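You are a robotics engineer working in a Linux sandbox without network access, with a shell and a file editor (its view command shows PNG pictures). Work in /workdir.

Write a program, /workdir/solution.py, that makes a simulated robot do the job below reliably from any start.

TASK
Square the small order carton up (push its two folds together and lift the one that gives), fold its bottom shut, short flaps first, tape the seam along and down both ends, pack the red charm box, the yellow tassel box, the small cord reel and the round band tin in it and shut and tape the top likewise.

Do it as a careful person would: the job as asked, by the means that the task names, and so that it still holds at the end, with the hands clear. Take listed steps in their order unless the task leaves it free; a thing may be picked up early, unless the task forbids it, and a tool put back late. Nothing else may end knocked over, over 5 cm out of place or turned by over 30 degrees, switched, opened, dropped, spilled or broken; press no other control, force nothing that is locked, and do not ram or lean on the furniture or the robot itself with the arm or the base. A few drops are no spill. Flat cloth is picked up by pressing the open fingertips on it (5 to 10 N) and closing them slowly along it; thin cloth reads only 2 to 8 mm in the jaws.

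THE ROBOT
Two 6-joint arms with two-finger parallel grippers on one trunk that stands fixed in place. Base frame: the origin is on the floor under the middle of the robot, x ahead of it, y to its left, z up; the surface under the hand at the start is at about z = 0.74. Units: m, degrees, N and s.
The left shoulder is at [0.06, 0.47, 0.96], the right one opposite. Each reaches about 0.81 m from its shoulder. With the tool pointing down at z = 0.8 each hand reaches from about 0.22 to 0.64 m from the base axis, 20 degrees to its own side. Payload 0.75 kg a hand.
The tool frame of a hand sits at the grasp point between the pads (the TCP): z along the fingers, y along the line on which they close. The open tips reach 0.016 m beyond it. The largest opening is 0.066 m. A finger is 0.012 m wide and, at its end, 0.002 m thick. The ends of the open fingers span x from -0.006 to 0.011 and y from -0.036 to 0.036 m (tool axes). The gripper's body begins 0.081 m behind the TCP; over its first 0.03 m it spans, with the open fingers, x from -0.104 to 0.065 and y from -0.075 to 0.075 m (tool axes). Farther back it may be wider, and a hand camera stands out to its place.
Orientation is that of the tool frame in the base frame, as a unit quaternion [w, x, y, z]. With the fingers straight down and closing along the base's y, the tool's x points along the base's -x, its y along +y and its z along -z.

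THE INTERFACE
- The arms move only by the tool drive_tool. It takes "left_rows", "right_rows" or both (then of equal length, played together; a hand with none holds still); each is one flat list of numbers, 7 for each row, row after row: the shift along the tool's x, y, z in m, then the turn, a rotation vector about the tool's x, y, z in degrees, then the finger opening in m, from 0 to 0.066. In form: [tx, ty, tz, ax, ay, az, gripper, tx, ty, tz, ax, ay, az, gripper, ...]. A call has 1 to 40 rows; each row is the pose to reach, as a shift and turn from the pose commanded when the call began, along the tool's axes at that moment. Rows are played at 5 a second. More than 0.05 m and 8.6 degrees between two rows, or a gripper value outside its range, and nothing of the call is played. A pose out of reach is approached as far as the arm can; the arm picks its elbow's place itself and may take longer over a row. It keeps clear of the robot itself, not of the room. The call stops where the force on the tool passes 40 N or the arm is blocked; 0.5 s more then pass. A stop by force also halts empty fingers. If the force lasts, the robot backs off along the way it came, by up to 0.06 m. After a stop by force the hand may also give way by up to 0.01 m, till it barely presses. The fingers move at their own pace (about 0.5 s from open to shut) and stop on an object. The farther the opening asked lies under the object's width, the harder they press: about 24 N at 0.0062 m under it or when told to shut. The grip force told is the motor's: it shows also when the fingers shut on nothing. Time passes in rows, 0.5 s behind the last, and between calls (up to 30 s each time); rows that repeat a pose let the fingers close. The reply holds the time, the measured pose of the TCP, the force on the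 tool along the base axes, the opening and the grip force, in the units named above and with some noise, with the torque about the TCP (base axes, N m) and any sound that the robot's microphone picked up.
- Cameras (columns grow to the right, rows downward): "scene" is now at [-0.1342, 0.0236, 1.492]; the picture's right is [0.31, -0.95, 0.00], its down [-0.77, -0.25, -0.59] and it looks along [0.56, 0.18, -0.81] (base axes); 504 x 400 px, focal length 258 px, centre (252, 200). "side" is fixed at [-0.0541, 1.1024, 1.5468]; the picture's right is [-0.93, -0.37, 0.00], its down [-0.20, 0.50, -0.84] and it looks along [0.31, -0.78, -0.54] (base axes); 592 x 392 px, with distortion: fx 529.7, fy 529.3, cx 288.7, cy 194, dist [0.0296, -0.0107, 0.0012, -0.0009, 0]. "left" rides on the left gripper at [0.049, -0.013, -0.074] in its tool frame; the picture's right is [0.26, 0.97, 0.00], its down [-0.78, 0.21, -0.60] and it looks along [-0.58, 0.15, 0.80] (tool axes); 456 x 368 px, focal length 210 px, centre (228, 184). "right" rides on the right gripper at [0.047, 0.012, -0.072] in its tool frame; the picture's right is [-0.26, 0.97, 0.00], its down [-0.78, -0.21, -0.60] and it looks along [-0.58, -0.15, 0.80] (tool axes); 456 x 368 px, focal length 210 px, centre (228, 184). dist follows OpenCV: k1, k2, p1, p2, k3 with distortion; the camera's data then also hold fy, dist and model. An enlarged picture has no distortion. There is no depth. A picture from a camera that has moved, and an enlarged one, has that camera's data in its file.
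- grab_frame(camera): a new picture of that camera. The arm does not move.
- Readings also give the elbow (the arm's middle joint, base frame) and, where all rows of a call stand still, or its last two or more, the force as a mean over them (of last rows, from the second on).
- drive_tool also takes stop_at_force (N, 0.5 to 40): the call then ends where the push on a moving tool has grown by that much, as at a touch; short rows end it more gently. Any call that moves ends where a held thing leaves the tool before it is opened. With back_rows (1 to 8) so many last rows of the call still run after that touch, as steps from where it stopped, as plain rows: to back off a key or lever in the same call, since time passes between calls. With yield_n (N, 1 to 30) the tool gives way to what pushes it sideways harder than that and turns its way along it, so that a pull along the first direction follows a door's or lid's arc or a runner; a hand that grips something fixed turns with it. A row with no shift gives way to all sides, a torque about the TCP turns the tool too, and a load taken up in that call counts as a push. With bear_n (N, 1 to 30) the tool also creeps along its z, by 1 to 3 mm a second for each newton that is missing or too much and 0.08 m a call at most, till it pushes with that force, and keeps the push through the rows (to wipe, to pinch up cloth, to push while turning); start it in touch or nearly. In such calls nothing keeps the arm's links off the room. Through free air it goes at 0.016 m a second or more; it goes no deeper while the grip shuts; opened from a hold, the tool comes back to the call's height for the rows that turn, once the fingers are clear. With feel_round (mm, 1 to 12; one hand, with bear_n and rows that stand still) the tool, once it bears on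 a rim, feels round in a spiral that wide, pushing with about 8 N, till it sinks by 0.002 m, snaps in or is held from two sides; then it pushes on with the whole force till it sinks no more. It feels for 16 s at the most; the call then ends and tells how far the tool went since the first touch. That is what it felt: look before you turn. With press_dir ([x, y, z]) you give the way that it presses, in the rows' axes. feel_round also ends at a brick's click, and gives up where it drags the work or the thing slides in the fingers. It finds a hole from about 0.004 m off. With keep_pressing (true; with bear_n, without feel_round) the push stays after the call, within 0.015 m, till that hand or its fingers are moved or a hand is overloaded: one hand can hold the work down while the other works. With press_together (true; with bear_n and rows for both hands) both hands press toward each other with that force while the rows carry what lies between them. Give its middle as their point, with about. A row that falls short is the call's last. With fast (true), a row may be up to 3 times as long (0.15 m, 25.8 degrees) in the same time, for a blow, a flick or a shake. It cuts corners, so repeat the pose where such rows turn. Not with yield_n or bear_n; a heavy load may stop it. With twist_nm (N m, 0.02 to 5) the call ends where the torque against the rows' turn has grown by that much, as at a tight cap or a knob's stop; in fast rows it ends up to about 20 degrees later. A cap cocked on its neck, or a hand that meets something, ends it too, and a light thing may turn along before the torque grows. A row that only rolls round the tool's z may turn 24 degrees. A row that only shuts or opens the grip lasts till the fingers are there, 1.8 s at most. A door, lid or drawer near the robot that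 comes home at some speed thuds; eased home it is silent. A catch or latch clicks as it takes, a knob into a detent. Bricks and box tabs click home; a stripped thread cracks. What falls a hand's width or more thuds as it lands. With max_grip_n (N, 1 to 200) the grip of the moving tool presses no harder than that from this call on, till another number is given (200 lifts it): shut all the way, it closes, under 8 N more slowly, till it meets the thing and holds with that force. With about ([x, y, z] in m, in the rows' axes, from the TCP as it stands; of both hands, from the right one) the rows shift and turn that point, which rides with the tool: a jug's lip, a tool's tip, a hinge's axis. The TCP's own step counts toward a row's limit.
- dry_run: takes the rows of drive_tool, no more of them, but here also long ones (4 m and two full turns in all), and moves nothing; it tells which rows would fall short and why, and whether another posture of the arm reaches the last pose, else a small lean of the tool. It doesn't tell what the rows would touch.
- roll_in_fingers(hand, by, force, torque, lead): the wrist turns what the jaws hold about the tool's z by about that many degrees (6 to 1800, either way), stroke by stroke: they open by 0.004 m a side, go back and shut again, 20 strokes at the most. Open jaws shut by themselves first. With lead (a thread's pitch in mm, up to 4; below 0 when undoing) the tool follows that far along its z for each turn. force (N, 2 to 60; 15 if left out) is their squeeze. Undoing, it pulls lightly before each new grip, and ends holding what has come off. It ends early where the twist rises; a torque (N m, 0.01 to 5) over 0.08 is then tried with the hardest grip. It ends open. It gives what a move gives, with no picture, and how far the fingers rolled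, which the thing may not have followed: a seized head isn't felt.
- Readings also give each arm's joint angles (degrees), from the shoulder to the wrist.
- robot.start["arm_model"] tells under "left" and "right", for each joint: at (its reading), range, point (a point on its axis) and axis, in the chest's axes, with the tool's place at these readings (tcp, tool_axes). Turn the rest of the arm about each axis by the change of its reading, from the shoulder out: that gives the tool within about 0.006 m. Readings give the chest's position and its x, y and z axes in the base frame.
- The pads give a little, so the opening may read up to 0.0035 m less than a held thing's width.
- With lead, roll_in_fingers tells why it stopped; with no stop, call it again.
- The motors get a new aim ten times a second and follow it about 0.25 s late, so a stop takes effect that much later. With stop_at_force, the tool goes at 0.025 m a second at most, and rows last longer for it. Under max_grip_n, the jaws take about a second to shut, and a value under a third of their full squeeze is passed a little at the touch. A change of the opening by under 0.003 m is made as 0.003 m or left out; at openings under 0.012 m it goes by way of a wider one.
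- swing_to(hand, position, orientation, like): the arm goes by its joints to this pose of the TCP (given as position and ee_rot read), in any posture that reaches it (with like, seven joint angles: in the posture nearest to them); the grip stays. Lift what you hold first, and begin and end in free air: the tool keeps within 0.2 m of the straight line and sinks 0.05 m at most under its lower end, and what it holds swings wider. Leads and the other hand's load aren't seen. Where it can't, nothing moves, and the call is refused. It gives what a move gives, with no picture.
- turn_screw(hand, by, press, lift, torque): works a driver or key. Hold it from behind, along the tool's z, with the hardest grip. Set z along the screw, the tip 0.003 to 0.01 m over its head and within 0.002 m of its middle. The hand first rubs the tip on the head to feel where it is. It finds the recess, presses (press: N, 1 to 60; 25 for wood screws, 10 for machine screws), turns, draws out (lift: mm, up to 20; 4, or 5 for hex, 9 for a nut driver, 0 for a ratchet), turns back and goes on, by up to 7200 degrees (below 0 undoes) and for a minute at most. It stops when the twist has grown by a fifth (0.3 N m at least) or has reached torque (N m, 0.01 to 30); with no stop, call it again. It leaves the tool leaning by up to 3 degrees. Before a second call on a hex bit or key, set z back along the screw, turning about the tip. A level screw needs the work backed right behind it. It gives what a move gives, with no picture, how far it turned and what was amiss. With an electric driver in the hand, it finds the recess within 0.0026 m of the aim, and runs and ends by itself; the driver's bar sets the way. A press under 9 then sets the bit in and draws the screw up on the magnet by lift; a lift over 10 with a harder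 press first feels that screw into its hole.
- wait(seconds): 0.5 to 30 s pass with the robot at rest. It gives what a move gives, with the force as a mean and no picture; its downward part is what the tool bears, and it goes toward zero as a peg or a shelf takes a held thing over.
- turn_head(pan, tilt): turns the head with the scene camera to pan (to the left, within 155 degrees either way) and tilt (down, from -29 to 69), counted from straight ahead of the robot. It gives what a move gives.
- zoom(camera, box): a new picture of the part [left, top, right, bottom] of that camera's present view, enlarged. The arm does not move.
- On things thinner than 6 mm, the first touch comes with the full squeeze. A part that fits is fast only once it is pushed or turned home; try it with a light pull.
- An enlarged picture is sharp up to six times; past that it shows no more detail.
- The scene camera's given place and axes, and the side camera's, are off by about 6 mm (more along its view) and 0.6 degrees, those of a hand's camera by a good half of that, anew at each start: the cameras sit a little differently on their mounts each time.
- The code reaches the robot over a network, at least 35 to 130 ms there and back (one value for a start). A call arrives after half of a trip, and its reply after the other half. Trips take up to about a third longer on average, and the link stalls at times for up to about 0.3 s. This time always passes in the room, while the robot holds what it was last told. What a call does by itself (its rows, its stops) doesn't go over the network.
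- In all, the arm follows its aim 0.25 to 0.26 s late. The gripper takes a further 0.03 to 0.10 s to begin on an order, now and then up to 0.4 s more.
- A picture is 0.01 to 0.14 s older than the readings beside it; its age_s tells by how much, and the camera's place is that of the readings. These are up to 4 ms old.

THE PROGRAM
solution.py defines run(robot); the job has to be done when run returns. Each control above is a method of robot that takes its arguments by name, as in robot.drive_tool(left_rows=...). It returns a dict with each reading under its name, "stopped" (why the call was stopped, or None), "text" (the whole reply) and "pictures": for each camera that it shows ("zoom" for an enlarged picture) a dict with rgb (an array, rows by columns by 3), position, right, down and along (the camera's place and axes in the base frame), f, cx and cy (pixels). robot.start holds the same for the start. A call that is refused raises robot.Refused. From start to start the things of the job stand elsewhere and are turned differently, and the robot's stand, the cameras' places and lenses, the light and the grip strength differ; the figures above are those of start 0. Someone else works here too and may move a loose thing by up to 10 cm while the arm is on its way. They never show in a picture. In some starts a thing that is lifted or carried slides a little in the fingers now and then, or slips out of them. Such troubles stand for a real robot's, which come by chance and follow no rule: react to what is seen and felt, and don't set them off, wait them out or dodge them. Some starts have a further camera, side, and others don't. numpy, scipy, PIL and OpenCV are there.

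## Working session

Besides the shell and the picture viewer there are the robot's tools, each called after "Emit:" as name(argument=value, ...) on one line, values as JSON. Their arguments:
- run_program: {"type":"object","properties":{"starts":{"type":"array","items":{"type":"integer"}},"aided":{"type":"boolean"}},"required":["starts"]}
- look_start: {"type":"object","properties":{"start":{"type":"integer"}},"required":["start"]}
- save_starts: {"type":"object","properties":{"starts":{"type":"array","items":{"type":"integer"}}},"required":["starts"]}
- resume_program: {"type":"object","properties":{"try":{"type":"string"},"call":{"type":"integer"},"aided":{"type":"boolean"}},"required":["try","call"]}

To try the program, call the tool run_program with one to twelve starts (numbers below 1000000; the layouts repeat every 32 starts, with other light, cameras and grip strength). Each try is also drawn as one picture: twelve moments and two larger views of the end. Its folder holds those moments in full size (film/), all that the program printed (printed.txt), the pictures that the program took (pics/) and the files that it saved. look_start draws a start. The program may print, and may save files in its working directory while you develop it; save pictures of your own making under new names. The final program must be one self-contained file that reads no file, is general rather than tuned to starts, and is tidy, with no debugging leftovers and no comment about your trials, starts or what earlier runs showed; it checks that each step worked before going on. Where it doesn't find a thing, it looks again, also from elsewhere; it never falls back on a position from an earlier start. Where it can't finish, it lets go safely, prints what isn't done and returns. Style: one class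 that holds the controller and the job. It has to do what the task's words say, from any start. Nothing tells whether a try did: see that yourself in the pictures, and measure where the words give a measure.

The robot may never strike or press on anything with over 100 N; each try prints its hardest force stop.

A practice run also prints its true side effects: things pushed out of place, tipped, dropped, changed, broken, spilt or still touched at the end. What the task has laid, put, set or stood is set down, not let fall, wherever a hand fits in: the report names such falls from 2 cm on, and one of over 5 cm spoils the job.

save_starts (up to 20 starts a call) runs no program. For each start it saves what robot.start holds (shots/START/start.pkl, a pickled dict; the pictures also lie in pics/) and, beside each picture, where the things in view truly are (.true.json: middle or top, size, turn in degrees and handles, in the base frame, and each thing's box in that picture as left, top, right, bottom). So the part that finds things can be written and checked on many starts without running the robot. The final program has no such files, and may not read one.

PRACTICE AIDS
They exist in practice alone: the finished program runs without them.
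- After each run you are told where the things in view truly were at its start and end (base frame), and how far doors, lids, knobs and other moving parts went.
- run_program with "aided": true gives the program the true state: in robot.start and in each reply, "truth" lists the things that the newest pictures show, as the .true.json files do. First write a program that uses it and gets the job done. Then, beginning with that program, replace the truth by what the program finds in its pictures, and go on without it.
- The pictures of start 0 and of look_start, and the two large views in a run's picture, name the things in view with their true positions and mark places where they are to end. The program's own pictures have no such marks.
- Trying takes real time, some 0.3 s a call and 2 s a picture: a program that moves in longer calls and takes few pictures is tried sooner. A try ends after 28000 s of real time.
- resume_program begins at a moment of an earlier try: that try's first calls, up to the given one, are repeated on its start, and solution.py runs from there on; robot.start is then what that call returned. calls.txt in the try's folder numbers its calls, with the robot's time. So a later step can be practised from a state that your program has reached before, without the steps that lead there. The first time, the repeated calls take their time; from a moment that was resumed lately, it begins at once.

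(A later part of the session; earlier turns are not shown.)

```bash
cd /workdir && cat src/job.py
```

```text
DOWN = aim(0, 0, 180)
FOLD = 0.205  # half the length of the flat carton
END, WALL = 0.122, 0.0868  # half the outer length and width of the squared carton
RIM = {'bottom': 0.927, 'top': 0.843}  # height of the walls' upper edge, by the side that is up
FOLDING = vec(0.385, 0.025, 0), 100.0  # where the carton stands, and its yaw
TAPING = (vec(0.375, -0.1, 0), 139.0), (vec(0.38, -0.095, 0), 144.0), (vec(0.385, -0.085, 0), 148.0)
RED, YELLOW, REEL, TIN, GUN = 'red charm box', 'yellow tassel box', 'small cord reel', 'round band tin', 'tape gun'
SIZE = {RED: vec(0.11, 0.052, 0.036), YELLOW: vec(0.125, 0.045, 0.032), REEL: vec(0.054, 0.054, 0.038),
        TIN: vec(0.054, 0.054, 0.03), GUN: vec(0.307, 0.125, 0.058)}
HAND = {RED: 'left', YELLOW: 'left', REEL: 'right', TIN: 'right', GUN: 'right'}
GIRTH = {RED: 0.052, YELLOW: 0.045, REEL: 0.054, TIN: 0.054, GUN: 0.022}  # where the fingers take it
GRASP_HEIGHT = 0.027
# The tape gun's axes run from handle to roller, to the left and up, as it lies on the table.
ROLL = vec(0.0345, 0.009, 0)  # from the middle of the gun
ROLLER = vec(0.1415, -0.053, 0)
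HANDLE = vec(-0.039, -0.017, 0)
GUN_TOOL = frame(vec(sin(50), 0, -cos(50)), -Y)  # the hand, once the gun has sagged against it
GUN_TCP = vec(-0.19, 0.0353, -0.008)  # from the roller
GUN_LEVEL = 0.77
SHAPE = {**{name: [cuboid((*-SIZE[name][:2] / 2, TABLE), (*SIZE[name][:2] / 2, TABLE + SIZE[name][2]))] for name in (RED, YELLOW)},
         REEL: [drum(0.027, 0.776, 0.778), drum(0.023, 0.742, 0.776), drum(0.027, 0.74, 0.742)], TIN: [drum(0.023, 0.77, 0.77)],
         GUN: [drum(0.0545, 0.746, 0.794, ROLL), drum(0.0125, 0.746, 0.794, ROLLER), cuboid((-0.1535, -0.0275, 0.751), (-0.0315, -0.0065, 0.787)),
               np.array([(x, y, z) for x, y in ((0.083, 0.034), (0.131, -0.059)) for z in (0.746, 0.794)])]}
TINT = {RED: ['red'], YELLOW: ['yellow'], REEL: ['white', 'red'], TIN: ['blue'], GUN: ['red', 'orange', 'yellow']}
LOAD = {name: [(x * (SIZE[name][0] - 0.05) / 2, 0, 0.005, 0.032) for x in (-1, 0, 1)] for name in (RED, YELLOW, REEL, TIN)}
LOAD[GUN] = [(*GUN_TOOL.T @ (vec(x, y, 0) - GUN_TCP), radius) for x, y, radius in ((0, 0, 0.035), (-0.05, 0.02, 0.04), (-0.107, 0.062, 0.06), (-0.28, 0.036, 0.025))]
PACKING = {YELLOW: (0.03, 0.036, 0, 22), RED: (0.03, -0.028, 0, -8), TIN: (0.06, 0.016, 0.035, 14), REEL: (0.0, -0.028, 0.036, 0)}  # u, n, height, lean
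PLATFORM = cuboid((-0.1, -0.7, 0.83), (0.186, 0.7, 0.83))
SPRUNG = 53.0  # the angle to which a folded long flap springs back
FLAT = 4.0  # the angle between the walls of the flat carton


def bending(angle):
    """The force that folds a long flap, by its angle."""
    return np.interp(angle, [-30, 0, 10, 35, 60], [3, 6, 9.5, 9.5, 7])


def easel(foot, right, left):
    """The box round a board that leans back from its foot at this x."""
    return vec(foot, (right + left) / 2, TABLE) + turn(Y, 14) @ (0.15, 0, 0.1), turn(Y, 14), vec(0.15, (left - right) / 2, 0.2)


class Job:
    """Squares, shuts, tapes and packs the carton. Its axes are u, along it to the left, and n, across it and away."""

    def __init__(self, robot):
        self.robot, self.now = robot, robot.start
        self.sent, self.goal, self.lead, self.strain = {}, {}, {}, {}
        self.offset = {hand: (np.zeros(3), np.eye(3)) for hand in HANDS}
        for hand in HANDS:
            self.rebase(hand)
        self.gap = {hand: OPEN for hand in HANDS}
        self.held = {hand: None for hand in HANDS}
        self.miss = {}  # how far, in its own axes, a hand was found to lie from where it reads
        self.failures = 0  # of the present step
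        self.pressing = False  # whether the left hand keeps the flaps shut
        self.mount = {camera: np.zeros(6) for camera in ('scene', *HANDS)}
        self.stance, self.centre, self.yaw = 'lying', vec(0.42, 0, TABLE), 90.0
        self.skew, self.flaps = FLAT, (0, 0, 0)  # the angles of the walls, and of the near, far and short flaps
        self.things = {}  # middle and yaw of what lies on the table
        self.leaflet = easel(0.6, -0.45, 0.35)
        self.edge, self.wall = 0.22, -0.6  # x of the table's near edge, and y of the wall on its right
        self.taping, self.gun_tcp, self.gun_rest = TAPING[0], GUN_TCP, None
#CTRL
    def obstacles(self):
        boxes = [block((0.15, -1, 0), (1.2, 1, TABLE)), block((-0.4, -0.7, 0), (0.18, 0.7, 0.83)), self.leaflet,
                 block((0.6, 0.25, 0.7), (0.9, 0.65, 0.88)), block((-0.5, -1.5, 0), (1.2, self.wall, 2))]
        half = np.abs(carton(self.stance, self.skew, self.flaps[0] if self.flaps[0] < 0 else -6) - TABLE * Z).max((0, 1))
        boxes.append((vec(*self.centre[:2], TABLE), turn(Z, self.yaw), half))
        return boxes + [(middle, turn(Z, yaw), SIZE[name] / 2) for name, (middle, yaw) in self.things.items()]

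    def both(self, ways, **options):
        """Moves both hands through a list of (left, right) waypoints."""
        return self.go(left=[w[0] for w in ways], right=[w[1] for w in ways], **options)

    def off_goal(self, hand):
        return self.pose(hand)[0] - self.goal[hand].p

    def free_hands(self):
        return [hand for hand in HANDS if not self.held[hand] and not (hand == 'left' and self.pressing)]

    def park(self, *hands):
        for hand in hands:
            home = Way(vec(0.33, 0.4 * SIDE[hand], 1.12), DOWN)
            if norm(self.goal[hand].p - home.p) > 0.01:
                self.travel(hand, home)

    def at(self, along, across, up=0.0):
        return self.centre + heading(self.yaw) * along + heading(self.yaw - 90) * across + Z * up

    def approach(self, ways):
        """Brings both hands to the waypoints that a function gives for the carton, following it if it has been moved."""
        for _ in range(3):
            for hand, way in zip(HANDS, ways()):
                self.travel(hand, way)
            before = self.centre, self.yaw, self.skew
            if not self.sight_carton() or norm(self.centre - before[0]) < 0.015 and abs(self.yaw - before[1]) < 5:
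                self.centre, self.yaw, self.skew = before
                return
        raise Trouble('the carton does not stay where it is')

    def retreat(self):
        """Lets go of everything: puts back what the hands hold, and draws them back along their fingers."""
        self.pressing, ways = False, {}
        for hand in HANDS:
            p, R = self.pose(hand)
            if self.clearance(hand, self.joints(hand), self.obstacles())[0] < 0.02:
                ways[hand] = Way(p, R), Way(p + (0.1 * Z if self.held[hand] else 0.03 * Z - 0.06 * R[:, 2]), R)
        if ways:
            self.go(step=0.015, **ways)
        self.park(*self.free_hands())
        for hand in HANDS:
            if self.held[hand]:
                self.put_back(hand)
                self.park(hand)

    def attempt(self, step, tries=5):
        """Does a step; where it fails, the hands let go and it begins anew."""
        for self.failures in range(tries):
            try:
                if self.failures:
                    self.retreat()
                if self.failures and self.things:
                    self.find_carton()
                return step()
            except Trouble as trouble:
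                self.note('trouble', str(trouble))
                if self.failures == tries - 1:
                    raise
#SEE
    # ---------------------------------------------------------------- squaring

    def pusher(self, tip, tilt, force=None):
        """The left fingertips, side by side against the left fold."""
        return tip_at(tip, turn(Z, self.yaw - 90) @ turn(X, -tilt) @ frame(-Z, X), 0.04, force)

    def lifter(self, tip, swivel, tilt, force=None):
        """The lower right fingertip against the right fold; unswivelled, the upper one reaches over the carton."""
        R = turn(Z, self.yaw - 90 + swivel) @ turn(X, tilt) @ DOWN
        return Way(tip - TIP * R[:, 2] + R[:, 1] * OPEN / 2 + heading(self.yaw) * 0.008 * sin(swivel), R, OPEN, force, tip)

    def lifter_tip(self):
        return self.tip('right') - self.pose('right')[1][:, 1] * OPEN / 2

    def touch_table(self, hand, tip):
        """Lowers a hand till it bears on the table; returns the height that its fingertip then reads."""
        for _ in range(2):
            self.press(hand, 5, rows=12)
            self.note('touch', tip()[2])
            if tip()[2] < TABLE + 0.012:
                return tip()[2]
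        raise Trouble(f'the {hand} hand did not get down to the table')

    def flatten(self):
        """Presses a half open carton flat again."""
        def on_top(up, force=0.0):
            return tip_at(self.at(-0.02, 0, up), aim(azimuth(self.centre - shoulder(hand)), 20, 180), OPEN, -force * Z)

        hand = 'left' if self.centre[1] > 0.02 else 'right'
        self.travel(hand, on_top(0.05 + 0.173 * sin(self.skew)))
        self.go(step=0.012, **{hand: on_top(0.014, 6)})
        self.call('wait', seconds=12)
        self.go(**{hand: on_top(0.12)})
        self.skew = FLAT
        self.find_carton()

    def square(self):
        """Pushes the folds together, lifts the right one and bends the walls past square, so that they spring back to it."""
        def beside(up):
            return self.pusher(self.at(FOLD + 0.02, 0, up), 12), self.lifter(self.at(-FOLD - 0.018, 0, up), swivel, 22)

        if self.skew > 70:
            return
        if self.skew > 8:
            self.flatten()
        if self.failures:
            self.make_room()
        swivel = next((s for s in range(-85, -45, 4) if 0 < posture('right', *self.lifter(self.at(0.03 - FOLD, 0), s, 22)[:2])[5] < 166), -45)
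        self.approach(partial(beside, 0.08))
        self.both([beside(0.05), beside(0.02)], step=0.012)
        self.settle(*HANDS)
        ground = self.touch_table('left', partial(self.tip, 'left')), self.touch_table('right', self.lifter_tip)
        u, yaw = heading(self.yaw), self.yaw
        fence, ram = self.goal['left']._replace(at=self.tip('left')), moved(self.goal['right'], 0.003 * Z)  # a fingertip that drags digs in
        self.both([(fence, ram)] + [(fence._replace(force=-push * u - 7 * Z), tip_at(ram.p + TIP * ram.R[:, 2] + 0.04 * u, ram.R, None, push * u))
                                    for push in range(0, 14, 2)], step=0.005, hold=3)
        left, right = (vec(*tip[:2], height) for tip, height in zip((self.tip('left'), self.lifter_tip() + 0.008 * u), ground))
        self.note('folds', (left - self.centre) @ u, (right - self.centre) @ u, ground)
        if abs((left - right) @ u - 2 * FOLD - 0.008) > 0.022:
            raise Trouble('the fingertips missed the folds')
        slide, more = np.clip((left - 0.125 * u)[1] - 0.01, 0, 0.18), 0.0

        def opened(angle):
            """Once the left wall is steep, the left fingertips leave the table and the carton slides to the right."""
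            shift = u * np.interp(angle, [56, 70], [0, -slide])
            rise = np.interp(angle, [44, 56, 70], [0, 0.008, 0.014])
            across, down = unit(vec(0.24 + 0.17 * cos(angle), 0.17 * sin(angle)))
            push = min(22 + self.failures, 3.4 / (sin(angle) * across - cos(angle) * down)) + more
            fold = right + shift + u * 0.17 * (1 - cos(angle)) + Z * (0.17 * sin(angle) + np.interp(angle, [40, 85], [0.002, -0.018]))
            return (self.pusher(left + shift + rise * (Z - 0.3 * u), np.interp(angle, [30, 48, 85], [12, 16, 42]), -push * across * u + Z * np.interp(angle, [17, 44], [-7, 0])),
                    self.lifter(fold, np.interp(angle, [25, 70], [swivel, 0]), np.interp(angle, [60, 85], [22, 30]), push * (across * u - down * Z)))

        def open_by(*angles):
            """Returns by how much the hands stay farther apart than they should."""
            self.both([opened(a) for a in angles], step=0.012, hold=1)
            self.note('opened', angles[-1], more)
            lag = (self.off_goal('left') - self.off_goal('right')) @ u
            if abs(lag) > 0.035:
                raise Trouble('a fingertip slipped off its fold')
            return lag

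        open_by(0.1, 0.2, 0.5, 1, 2, 4, 8, 12, 17, 22)
        lag = open_by(30, 37, 44, 50, 56)
        self.centre = left - 0.185 * u
        if self.sight_carton([(yaw, 56), (yaw, FLAT)]) and self.skew < 35:
            raise Trouble('the fold did not give')
        self.yaw = yaw
        for angles in ((63, 70), (78, 85), (85,), (85,)):
            more = np.clip(more + 170 * lag, -1.5, 7)
            lag = open_by(*angles)
        self.press('right', 12, keep_pressing=True)
        self.go(step=0.02, left=[moved(self.goal['left'], shift) for shift in (0.02 * u + 0.015 * Z, 0.12 * u + 0.2 * Z - 0.06 * X)])
        self.rebase('right')
        corner = self.lifter_tip() + 0.005 * u
        height = corner[2] - TABLE - 0.002

        def leaning(angle, up):
            tip = corner - u * height * cos(angle) + Z * (height * (sin(angle) - 1) + up)
            return self.lifter(tip, 0, np.interp(angle, [114, 140], [30, 35]), None if up else Z * np.interp(angle, [96, 114, 125], [-15, -10, -5]))

        self.centre, self.skew = vec(*(left - (slide + 0.12) * u)[:2], TABLE), 86
        self.go(step=0.01, hold=1, right=[leaning(a, 0) for a in (92, 96, 102, 108, 114, 122, 130, 139)])
        self.note('leaning')
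        self.call('wait', seconds=10)
        self.go(step=0.015, right=[leaning(a, 0.01) for a in range(130, 60, -10)] + [moved(leaning(70, 0.05), -0.05 * u)])
        self.find_carton()
        if self.skew < 70:
            raise Trouble('the carton sank back')

    # ---------------------------------------------------------------- carrying the carton

    @staticmethod
    def clamp(middle, yaw, roll, left_tilt, right_tilt, right_roll, gap, force=0.0, out=0.0, twist=0.0):
        """Fingertips against both ends: the open left ones steer the carton, and the shut right ones are its pivot."""
        u = heading(yaw)
        reach = u * (END + 0.003 + out)
        return (tip_at(middle + reach, turn(Z, twist) @ turn(u, roll) @ aim(yaw + 180, left_tilt, 180), gap, -force * u),
                tip_at(middle - reach, aim(yaw, right_tilt, right_roll), 0.0, force * u))

    def carry(self, force, path, stance, flaps, place):
        """Clamps the carton by its ends and takes it along a path of the clamp, after which it has a new stance, flaps and place."""
        def check_clamp():
            self.note('clamped')
            if abs(norm(self.tip('left') - self.tip('right')) - 2 * END - 0.01) > 0.028:
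                raise Trouble('the hands do not hold the carton by its ends')

        self.approach(lambda: self.clamp(path()[0][0] + 0.03 * Z, *path()[0][1:], out=0.035))
        poses = path()
        first, last, twist = poses[0], poses[-1], 0
        self.both([self.clamp(*first, out=0.02)])
        self.settle(*HANDS)
        self.both([self.clamp(*first, force=force)], step=0.005, hold=2)
        for pair in zip(poses, poses[1:]):
            check_clamp()
            self.both([self.clamp(*[a + (b - a) * s for a, b in zip(*pair)], force=force) for s in np.arange(1, 7) / 6], step=0.02)
< truncated lines 268-443 >
...--------------------------------- taking things and putting them down

    def grasp(self, name, middle=None, like=None):
        """The waypoint at which a thing is taken: across a box or the gun's handle, or leaning toward a round thing."""
        middle, yaw = self.things[name][0] if middle is None else middle, self.things[name][1]
        hand, p, outward = HAND[name], vec(*middle[:2], TABLE + GRASP_HEIGHT), azimuth(middle - shoulder(HAND[name]))
        if name == GUN:
            tip = vec(*middle[:2], TABLE + 0.012) + turn(Z, yaw) @ HANDLE
            options = [tip_at(tip, turn(Z, yaw + twist) @ turn(X, 0.6 * twist) @ aim(0, pitch), 0.044)
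                       for pitch in (24, 19) for twist in (0, 3, -3, 6, -6, 9, -9)]
        elif hand == 'right':
            options = [Way(p, aim(outward + twist, 32, 180), OPEN) for twist in (0, 15, -15, 30, -30, 45, -45, 60, -60)]
        else:
            options = [Way(p, turn(heading(outward - 90), lean) @ frame(-Z, heading(yaw + side)), OPEN) for lean in (0, 6, 12, 18) for side in (90, -90)]
            options.sort(key=lambda way: way.R[2, 0] > 0.03)
        boxes = [box for box in self.obstacles()[1:] if box[0] is not self.things[name][0]]

        def worth(way):
            qs = np.array([posture(hand, way.p + z * Z, way.R) for z in (0, 0.17 if name == GUN else 0.08)])
            centres, radii = arm_shape(hand, qs, hand_shape(way.gap))
            return min(2, *map(slack, qs)) + 400 * min(0.008, *((box_distance(centres, box) - radii).min() for box in boxes))

        return max(options, key=worth if like is None else lambda way: np.trace(way.R.T @ like.R))

    def hover(self, name, height):
        """Brings a hand to just above a thing, led by its own camera; returns the waypoint for taking it."""
        hand = HAND[name]
        for _ in range(5):
            self.find(name)
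            middle, way = self.things[name][0], self.grasp(name)
            self.travel(hand, moved(way, (height + 0.04) * Z))
            for _ in range(2):
                seen, before, way = self.sight(name, hand), way, self.grasp(name, like=way)
                if not seen or norm(way.p - before.p) > 0.025 or norm(rotvec(way.R.T @ before.R)) > 15:
                    break
                self.go(**{hand: moved(way, height * Z)})
                self.settle(hand, tolerance=0.0015)
            else:
                self.miss[hand] = (middle - self.things[name][0]) @ way.R
                return way
        raise Trouble(f'the {name} is not where it was seen')

    def pick(self, name, lift):
        hand, way = HAND[name], self.hover(name, 0.06 if name == GUN else 0.045)
        self.go(step=0.009, hold=1, **{hand: [moved(way, -0.04 * way.R[:, 2]), way]})
        if self.off_goal(hand)[2] > 0.013:
            raise Trouble(f'a finger landed on the {name}')
        self.settle(hand, tolerance=0.004)
        self.note('at', name)
        self.grip(hand, 0.0, max_grip_n=200 if name == GUN else 12)
        self.call('wait', seconds=1)
        self.note('gripped', name)
        self.held[hand] = Held(name, Way(way.p, way.R), self.things.pop(name))
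        self.check_hold(hand)
        self.go(step=0.02, hold=3, **{hand: Way(way.p + lift * Z, way.R)})
        if self.width(hand) > GIRTH[name] + 0.006:
            raise Trouble(f'the {name} sits askew in the hand')

    def put_down(self, hand, way, place, lift):
        """Lowers the held thing onto the table, lets go of it and lifts the hand."""
        name = self.held[hand].name
        self.go(step=0.012, hold=2, **{hand: moved(way, (0.002 if name == GUN else -0.002) * Z)})
        self.things[name], self.held[hand] = place, None
        self.grip(hand, 0.05 if name == GUN else OPEN)
        self.go(step=0.02, **{hand: moved(way, lift * Z)})

    def put_back(self, hand):
        name, way, place = self.held[hand]
        self.travel(hand, moved(way, (0.17 if name == GUN else 0.08) * Z))
        self.put_down(hand, way, place, 0.1)

    def free_room(self, name, middle):
        """How far a thing at this place would keep from the room that the work needs, and from the other things."""
        length, width, _ = SIZE[name]
        points = middle + np.outer(np.linspace(-1, 1, 3) * (length - width) / 2, heading(self.things[name][1]))
        radius = width / 2 * (1 if length == width else 1.3)
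        needed = [(vec(*place[:2], TABLE), turn(Z, yaw), vec(END + 0.03, WALL + 0.03, 1))
                  for place, yaw in (FOLDING, self.taping, (self.taping[0], 100), (self.taping[0], 125))]
        needed += [(self.at(side * FOLD, 0), turn(Z, self.yaw), vec(0.04, reach, 1)) for side, reach in ((1, 0.045), (-1, 0.03))]
        others = [(m, turn(Z, yaw), SIZE[other] / 2) for other, (m, yaw) in self.things.items() if other != name]
        gun, gun_yaw = self.things[GUN]
        others += [(self.centre, turn(Z, self.yaw), vec(FOLD - 0.015, 0.125, 1)), (gun + turn(Z, gun_yaw) @ HANDLE, turn(Z, gun_yaw), vec(0.1, 0.07, 1)),
                   (self.leaflet[0], self.leaflet[1], self.leaflet[2] + 0.02)]
        return [min(box_distance(points, box).min() for box in boxes) - radius for boxes in (needed, others)]

    def make_room(self):
        """Chooses where to tape, and moves aside what lies at the folds or where the carton is to stand."""
        def room(place, yaw):
            gun, gun_yaw = self.things[GUN]
            roll = box_distance(gun + turn(Z, gun_yaw) @ ROLL, (place + TABLE * Z, turn(Z, yaw), vec(END, WALL, 1))) - 0.055
            return min(0.015, roll, box_distance(place + 0.9 * Z - 0.27 * heading(yaw), self.leaflet))

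        self.taping = max(TAPING, key=lambda choice: room(*choice))
        for name in PACKING:
            if self.failures:
                self.find(name)
            middle, yaw = self.things[name]
            if self.free_room(name, middle)[0] >= 0:
                continue
            hand = HAND[name]
            places = [vec(x, y, middle[2]) for x in np.arange(self.edge + 0.05, 0.6, 0.01) for y in np.arange(0.1, 0.52, 0.01) * SIDE[hand]
                      if 0.27 < norm(vec(x, y) - shoulder(hand)[:2]) < 0.57]
            place = max(places, key=lambda p: min(0, *(self.free_room(name, p) - vec(0.012, 0.03))) - 0.02 * norm(p - middle))
            there = self.grasp(name, place)
            self.note('aside', name, middle, place)
            self.pick(name, 0.06)
            there = Way(there.p, there.R if hand == 'right' else self.held[hand].way.R)
            self.travel(hand, moved(there, 0.06 * Z))
            self.put_down(hand, there, (place, yaw), 0.08)
            self.park(hand)
            self.find(name)

    def pack(self, name):
        """The boxes go side by side at the left end, and the round things on top of them."""
        hand, (along, across, base, lean) = HAND[name], PACKING[name]
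        if self.failures and self.lies_inside(name):
            self.things.pop(name, None)
            return
        self.park(OTHER[hand])
        self.pick(name, 0.08)
        self.find_carton()
        taken = self.held[hand].way.R
        R = turn(heading(self.yaw), -lean) @ aim(self.yaw + 180 * (hand == 'left'), -np.degrees(np.arctan2(taken[2, 0], -taken[2, 2])), 180)
        way = Way(self.at(along, across, -0.0955 + base + GRASP_HEIGHT + SIZE[name][1] / 2 * sin(abs(lean))) - R @ self.miss[hand] * (0.6, 0.6, 0), R)
        above = moved(way, 0.19 * Z - 0.015 * heading(self.yaw - 90))
        self.travel(hand, above)
        self.go(step=0.02, **{hand: moved(way, 0.04 * Z)})
        self.settle(hand)
        self.go(step=0.008, hold=1, **{hand: moved(way, -0.002 * Z)})
        self.note('placed', name)
        self.held[hand] = None
        self.grip(hand, min(OPEN, SIZE[name][1] + 0.012))
        self.go(step=0.015, **{hand: [moved(way, 0.04 * Z), above]})
        self.park(hand)
        if not self.lies_inside(name):
            raise Trouble(f'the {name} is not to be seen in the carton')

    def lies_inside(self, name):
        """Whether a thing's colour shows through the carton's open top."""
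        opening = [self.at(along, across) for along in np.arange(-0.108, 0.11, 0.004) for across in np.arange(-0.08, 0.06, 0.004)]
        shown = sample(self.look(self.centre, 0.2), TINT[name][0], np.array(opening)).sum()
        self.note('taped', [shown])
        return shown > 20

    # ---------------------------------------------------------------- taping

    def roller_at(self, along, up, lean, force=(0, 0)):
        """The gun with its roller in the plane of the seam, leaning toward u and pushing with a force along u and up."""
        u = heading(self.yaw)
        nose, side = -Z * cos(lean) - u * sin(lean), np.cross(Z, u)
        G = np.column_stack([nose, np.cross(side, nose), side])
        aside = np.interp(along, [-END, END], [0.001, 0.009]) + (0, 0.009, -0.009, 0.016, 0)[self.failures]  # the gun gives toward the near side
        roller = self.at(along, aside, up)
        return Way(roller + G @ self.gun_tcp, G @ GUN_TOOL, 0.0, force[0] * u + force[1] * Z, roller)

    def roll(self, *poses, **options):
        self.go(step=0.01, hold=1, right=[self.roller_at(*pose) for pose in poses], **options)
        self.note('roll', poses[-1][:2])

    def roll_on_wall(self, side, lean, heights):
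        """Feels for the near (side 1) or far (-1) end wall with the roller, and rolls over it."""
        force = -side * (8.5 + 0.6 * self.failures), 0
        self.settle('right')
        self.roll(*[(side * (END + 0.004), heights[0], lean)] * 2, (side * (END + 0.012), heights[0], lean, force))
        p, R = self.pose('right')
        along = (p - R @ GUN_TOOL.T @ self.gun_tcp - self.centre) @ heading(self.yaw)
        self.roll(*[(along, up, lean, force) for up in heights])

    def lay_tape(self):
        """Lays the tape up the far end, along the seam and down the near end, then draws the gun away to part it."""
        def feasible(lean):
            q = posture('right', *self.roller_at(-END - 0.012, -0.02, lean)[:2])
            return slack(q) >= 0 and self.clearance('right', q, [self.leaflet])[0] > -0.015

        self.gun_tcp = GUN_TCP
        self.travel('right', self.roller_at(-0.15, 0.04, 5))
        self.settle('right')
        self.find_roller()
        lean = next(filter(feasible, range(-35, -10, 5)), -10)  # the farther the gun leans out, the harder the grip lets it press
        self.note('lean', lean)
        self.go(right=[self.roller_at(-0.152, 0, lean / 2), self.roller_at(-0.15, -0.06, lean)])
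        self.roll_on_wall(-1, lean, (-0.06, -0.012))
        self.roll((-0.132, 0.004, 0.8 * lean, (5, 0)), (-0.134, 0.02, lean / 2, (2, 0)), (-0.13, 0.04, 3), (-0.106, 0.036, 3))
        self.settle('right')
        self.roll((-0.106, 0.008, 0))
        self.roll(*[(-0.106, 0.008, 0)] * 7, (-0.025, 0.008, 0), bearing=-7.5 * Z)
        edge = tip_at(self.at(0, 0.075, 0.003), aim(-88, 38, 180), 0.0, -12 * Z)
        self.go(left=moved(self.goal['left'], 0.05 * Z + 0.02 * heading(self.yaw)))
        self.travel('left', moved(edge, 0.035 * Z))
        self.go(step=0.01, hold=1, left=edge)
        self.roll(*[(along, 0.008, lean) for along, lean in [(-0.03, 0)] * 7 + [(0, 5), (0.05, 12), (0.126, 20)]], bearing=-7.5 * Z)
        self.roll((0.135, 0.02, 30), (0.148, 0.012, 54), (0.15, -0.03, 56))
        middle = tip_at(self.at(-0.01, 0.008, 0.003), aim(-88, 33, 180), 0.0, -18 * Z)
        self.go(step=0.012, hold=1, left=[moved(edge, 0.025 * Z), moved(middle, 0.025 * Z), middle])
        self.roll_on_wall(1, 56, (-0.03, -0.01, -0.065))
        self.roll((0.15, -0.04, 54), (0.155, 0.025, 48))
        self.go(left=[moved(middle, 0.03 * Z), moved(edge, 0.06 * Z)])
        self.roll((0.13, 0.1, 24))

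    def tape_shows(self, view, points):
        """Whether the card is redder, or gleams, in part of a line across each of these points."""
        steps = np.outer(np.linspace(-0.055, 0.055, 34), heading(self.yaw - 90))
        contrasts = []
        for line in np.array(points)[:, None] + steps:
            card = line[~sample(view, 'grey', line) | sample(view, 'white', line)]
            contrasts.append(len(card) > 20 and max(np.ptp(np.percentile(sample(view, channel, card), (25, 80))) / least
                                                    for channel, least in (('warmth', 0.045), ('light', 0.12))))
        self.note('taped', np.array(contrasts, float) * 10)
        return min(contrasts) > 1

    def check_tape(self):
        """The head looks at the seam and the near end, and the right hand at the far end."""
        seam = [self.at(along, 0) for along in np.linspace(-0.108, 0.108, 10)]
        if not self.tape_shows(self.look(self.centre, 0.2), seam + [self.at(END, 0, -depth) for depth in (0.012, 0.025, 0.038)]):
            raise Trouble('the tape does not cover the seam and the near end')
        self.travel('right', Way(self.at(-END - 0.05, 0, 0.03), aim(self.yaw, 0, 180), OPEN))
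        view = self.picture('right')
        self.park('right')
        if not self.tape_shows(view, [self.at(-END, 0, -depth) for depth in (0.02, 0.032)]):
            raise Trouble('the tape does not run down the far end')

    def seal(self):
        self.slide(*self.taping)
        self.hold_flaps_shut()
        self.pick(GUN, 0.17)
        if not self.gun_rest or not self.failures and norm(self.held['right'].place[0] - self.gun_rest.place[0]) > 0.04:
            self.gun_rest = self.held['right']
        self.held['right'] = self.gun_rest
        self.flaps = 90, 90, 92
        self.find_carton()
        self.lay_tape()
        self.pressing = False
        self.park('left')
        self.put_back('right')
        self.park('right')
        self.find_carton()
        self.check_tape()

    # ---------------------------------------------------------------- the job

    def plan(self):
        def shutting(side):
            return [(f'fold the short {side} flaps', self.fold_short_flaps), (f'fold the near {side} flap', self.fold_near_flap),
                    (f'fold the far {side} flap', self.fold_far_flap), (f'tape the {side}', self.seal)]

        return [('find the things', self.survey), ('make room', self.make_room), ('square the carton', self.square),
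                ('stand the carton up', self.stand_up), *shutting('bottom'), ('turn the carton over', self.turn_over),
                ('open the top wide', self.flare_near_flap), *[(f'pack the {name}', partial(self.pack, name)) for name in PACKING], *shutting('top')]

    def run(self):
        steps = self.plan()
        try:
            while steps:
                self.attempt(steps[0][1])
                steps.pop(0)
        except Trouble as trouble:
            print(f'Stopped because {trouble}. Not done: {"; ".join(what for what, _ in steps)}.')
            with suppress(Trouble):
                self.retreat()
```

```bash
cd /workdir && sed -n 266,445p src/job.py
```

```text
            check_clamp()
            self.both([self.clamp(*[a + (b - a) * s for a, b in zip(*pair)], force=force) for s in np.arange(1, 7) / 6], step=0.02)
        self.stance, self.flaps, self.centre, self.yaw, self.skew = stance, flaps, vec(*place[:2], RIM[stance]), last[1], 90
        check_clamp()
        down = last[0] - 0.004 * Z, *last[1:]
        for _ in range(4):
            self.both([self.clamp(*down, force=6, twist=twist)], step=0.005, hold=2)
            if stance == 'top' or flaps[2] or not self.sight_carton() or abs(self.skew - 90) < 1.5 or abs(self.yaw - last[1]) > 12:
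                break
            twist = np.clip(twist + self.skew - 90, -18, 18)  # the left wall turns with the left hand, which trues the corners
        self.both([self.clamp(*pose, out=out, twist=twist) for pose, out in ((last, 0.01), (last, 0.03), ((last[0] + 0.03 * Z, *last[1:]), 0.04))], step=0.012)
        self.find_carton()

    def stand_up(self):
        """Rolls the lying carton a quarter turn onto its top flaps."""
        def path():
            start, end = self.at(0, 0, 0.1235), place + 0.877 * Z + heading(yaw - 90) * 0.035
            tilt = np.interp(self.yaw, [68, 80], [100, 90])
            poses = [(start, self.yaw, 90, tilt, 78), (start + 0.13 * Z, self.yaw, 90, tilt, 82), (end + 0.09 * Z, yaw, 180, 90, 82), (end, yaw, 180, 104, 82)]
            return [(*pose, pose[2] - 225, 0.06) for pose in poses]

        place, yaw = FOLDING
        if self.stance == 'lying':
            self.carry(10, path, 'bottom', self.flaps, place)

    def slide(self, place, yaw, leeway=1.0):
        """Slides the standing carton along the table and turns it, till it stands square at a place."""
        def pose(centre, yaw):
            tilt, nearer = (14, 0.01) if self.flaps[2] else (62, 0.02)
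            return vec(*centre[:2], RIM[self.stance] - 0.02) - heading(yaw - 90) * nearer, yaw, 0, tilt, tilt, 180, 0.06

        for _ in range(3):
            if max(norm((self.centre - place)[:2]) / 0.014, abs(self.yaw - yaw) / 4.5) < leeway and (self.flaps[2] or abs(self.skew - 90) < 3.5):
                return
            self.carry(8, lambda: [pose(self.centre, self.yaw), pose(place, self.yaw), pose(place, yaw)], self.stance, self.flaps, place)

    def turn_over(self):
        """Turns the carton from its top flaps onto its taped bottom."""
        def path():
            start, high = self.at(0, 0, -0.075), place + 0.96 * Z
            poses = [(start, self.yaw, 180, 112, 80), (start + 0.03 * Z, self.yaw, 180, 100, 82), (high, yaw, 180, 90, 82),
                     (high, yaw, 90, 90, 82), (high, yaw - 5, 0, 90, 82), (place + 0.816 * Z, yaw - 5, 0, 79, 63)]
            return [(*pose, pose[2] - 90, 0.035) for pose in poses]

        place, yaw = FOLDING
        if self.stance == 'bottom':
            self.slide(self.taping[0], yaw)
            self.carry(12, path, 'top', (0, 0, 0), place)

    # ---------------------------------------------------------------- flaps

    def fold_short_flaps(self):
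        """Each hand braces an end wall with one finger and bends its flap in with the other, far enough for it to stay flat."""
        def astride(hand, tilt, gap, out, up):
            R = aim(self.yaw + 90 + 90 * SIDE[hand], tilt, 90 * SIDE[hand])
            return tip_at(self.at(SIDE[hand] * (END + out), 0, up) + R[:, 1] * np.sign(R[2, 1]) * gap / 2, R, gap)

        def pair(*pose):
            return [astride(hand, *pose) for hand in HANDS]

        self.slide(*FOLDING, 2.3)
        self.approach(partial(pair, 50, OPEN, 0.06, 0))
        bent = pair(35, OPEN, 0.004, -0.04)
        self.both([pair(50, OPEN, 0.04, -0.005), pair(50, OPEN, 0.004, -0.015), bent], step=0.012, hold=1)
        self.note('shorts in')
        jammed = max(self.off_goal(hand)[2] for hand in HANDS) > 0.014
        if not jammed:
            free = HANDS if self.stance == 'bottom' else ('right',)  # the packed things lie under the left top flap
            for gap in (0.045, 0.045, 0.02, 0.02, 0.02, 0.02):
                done = self.go(step=0.008, hold=4, **{hand: astride(hand, 28, gap, 0.003, -0.05) for hand in free})
                high = [hand for hand in free if self.off_goal(hand)[2] > 0.007]
                if done and not high and max(map(self.width, free)) < 0.025:
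                    break
                for hand in high:
                    self.anchor(hand)
            self.note('shorts bent')
            self.call('wait', seconds=12)
            self.flaps = *self.flaps[:2], 92
        self.both([bent, pair(50, OPEN, 0.01, 0), pair(50, OPEN, 0.04, 0.03)], step=0.015)
        if jammed:
            raise Trouble('the short flaps jam')
        self.find_carton()

    def on_flap(self, side, along, angle, R, force=0.0, radius=0.071, out=0.003):
        """Shut fingertips on the outer face of the far (side 1) or near (-1) long flap, folded in by this angle.

        While the flap stands upright they also drag it down, which keeps the carton from tipping."""
        outward = side * heading(self.yaw - 90)
        edge, face = Z * cos(angle) - outward * sin(angle), outward * cos(angle) + Z * sin(angle)
        drag = np.interp(angle, [0, 15, 30, 55], [0, 0.45, 0.45, 0]) if force > 0 and radius > 0 else 0
        return tip_at(self.at(along, side * WALL, 0.002) + edge * radius + face * out, R, 0.0, -force * (face + drag * Z))

    def flap_is_down(self, pusher):
        """Whether the hand that pushes a long flap has come as near to the one that braces the carton as it should."""
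        off = self.off_goal(pusher)
        return abs((off - self.off_goal(OTHER[pusher])) @ heading(self.yaw - 90)) < 0.035 and abs(off[2]) < 0.015

    def fold_near_flap(self):
        """The left fingers, astride the far flap, brace the carton and keep the left short flap down."""
        def hold(up, out, force=0.0):
            return tip_at(self.at(0.075, WALL + out - 0.025, up), aim(self.yaw + 180, 55, 180), 0.05, -force * heading(self.yaw - 90) - 0.5 * force * Z)

        def push(angle, force=0.0, out=0.003):
            return self.on_flap(-1, 0.07, angle, aim(self.yaw - 85, np.interp(angle, [0, 90], [tilt, 38]), 90), force, out=out)

        if self.failures:
            self.fold_short_flaps()
        start, tilt = (0, 70) if self.stance == 'bottom' else (-50, 55)
        self.approach(lambda: (moved(hold(0.07, 0.02), 0.08 * heading(self.yaw)), push(start, out=0.035)))
        self.go(step=0.012, left=[hold(0.07, 0.02), hold(0, 0.015), hold(-0.006, 0.002)])
        self.note('held')
        self.both([(hold(-0.006, 0.002, bending(a) * cos(a)), push(a, bending(a))) for a in range(start, 90, 10)]
                  + [(hold(-0.006, 0.002), push(90, 9))], step=0.012, hold=2)
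        self.note('near down')
        down = self.flap_is_down('right')
        if down:
            self.call('wait', seconds=12)
            self.flaps = SPRUNG, 0, 92
        self.go(step=0.015, right=[push(a, out=0.008) for a in (75, 60, 45)] + [push(30, out=0.04)] if down else push(start, out=0.035))
        self.go(step=0.015, left=[hold(0, 0.015), hold(0.06, 0.02), moved(hold(0.08, 0.02), 0.08 * heading(self.yaw))])
        if not down:
            raise Trouble('the near flap did not fold')
        self.find_carton()

    def fold_far_flap(self):
        def push(angle, force=0.0, out=0.003):
            return self.on_flap(1, 0.03, angle, aim(self.yaw + 102, np.interp(angle, [0, 90], [72, 38]), 90), force, out=out)

        def brace(force=0.0, out=0.003):
            return self.on_flap(-1, 0.03, 0, aim(self.yaw - 90, 24, 90), force, -0.012, out)

        self.slide(*self.taping)
        self.approach(lambda: (push(0, out=0.03), brace(out=0.03)))
        self.both([(push(a, bending(a)), brace(bending(a) * cos(a))) for a in range(0, 90, 10)] + [(push(90, 9), brace())], step=0.012, hold=2)
        self.note('far down')
        if not self.flap_is_down('left'):
            self.both([(push(0, out=0.03), brace(out=0.03))], step=0.015)
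            raise Trouble('the far flap did not fold')
        self.call('wait', seconds=12)
        self.flaps = SPRUNG, SPRUNG, 92
        self.both([(push(a, out=0.008), brace(out=0.01)) for a in (75, 60, 45)] + [(push(30, out=0.05), brace(out=0.04))], step=0.015)
        self.find_carton()

    def hold_flaps_shut(self):
        """The open left fingers come down on both sprung long flaps and press them flat."""
        def tent(angle, force=0.0, up=0.0):
            gap = min(OPEN, 2 * (WALL - 0.064 * sin(angle)))
            return tip_at(self.at(0.05, 0, 0.004 + 0.064 * cos(angle) + up), aim(self.yaw + 180, 32, 180), gap, -force * Z)

        self.travel('left', tent(50, up=0.07))
        self.go(left=tent(50, up=0.035))
        self.settle('left')
        self.go(step=0.008, hold=1, left=[tent(*pose) for pose in ((50, 0), (60, 3), (75, 6), (90, 10), (90, 14))])
        self.note('tent')
        if abs(self.off_goal('left')[2]) > 0.012:
            raise Trouble('the long flaps do not lie flat')
        self.pressing = True

    def flare_near_flap(self):
        """Bends the near top flap outward, to make room for a hand in the carton."""
        def brace(up, out, force=0.0):
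            return tip_at(self.at(0.02, WALL - 0.004 - out + OPEN / 2, up), aim(self.yaw + 180, 17, 180), OPEN, force * heading(self.yaw - 90))

        def pull(angle, force=0.0, radius=0.066, out=0.008):
            return self.on_flap(-1, 0.01, -angle, aim(self.yaw, 10, 180), -force, radius, -out)

        self.slide(*FOLDING, 2.3)
        self.approach(lambda: (brace(0.12, 0.022), pull(0, radius=0.125, out=0.03)))
        self.both([(brace(0.025, 0.022), pull(0, out=0.03)), (brace(0.025, 0), pull(0, out=0.014))], step=0.015)
        self.both([(brace(0.025, 0, 6), pull(a, 6, 0.066 + a * 5e-5, 0.006)) for a in range(10, 90, 10)], step=0.012, hold=2)
        self.note('flared')
        self.call('wait', seconds=12)
        self.go(step=0.015, right=[pull(a, out=0.012) for a in (65, 50, 35)] + [pull(15, radius=0.13)])
        self.go(left=[brace(0.025, 0.02), brace(0.13, 0.02)])
        self.flaps = -44, 0, 0
        self.find_carton()

    # ---------------------------------------------------------------- taking things and putting them down

    def grasp(self, name, middle=None, like=None):
```

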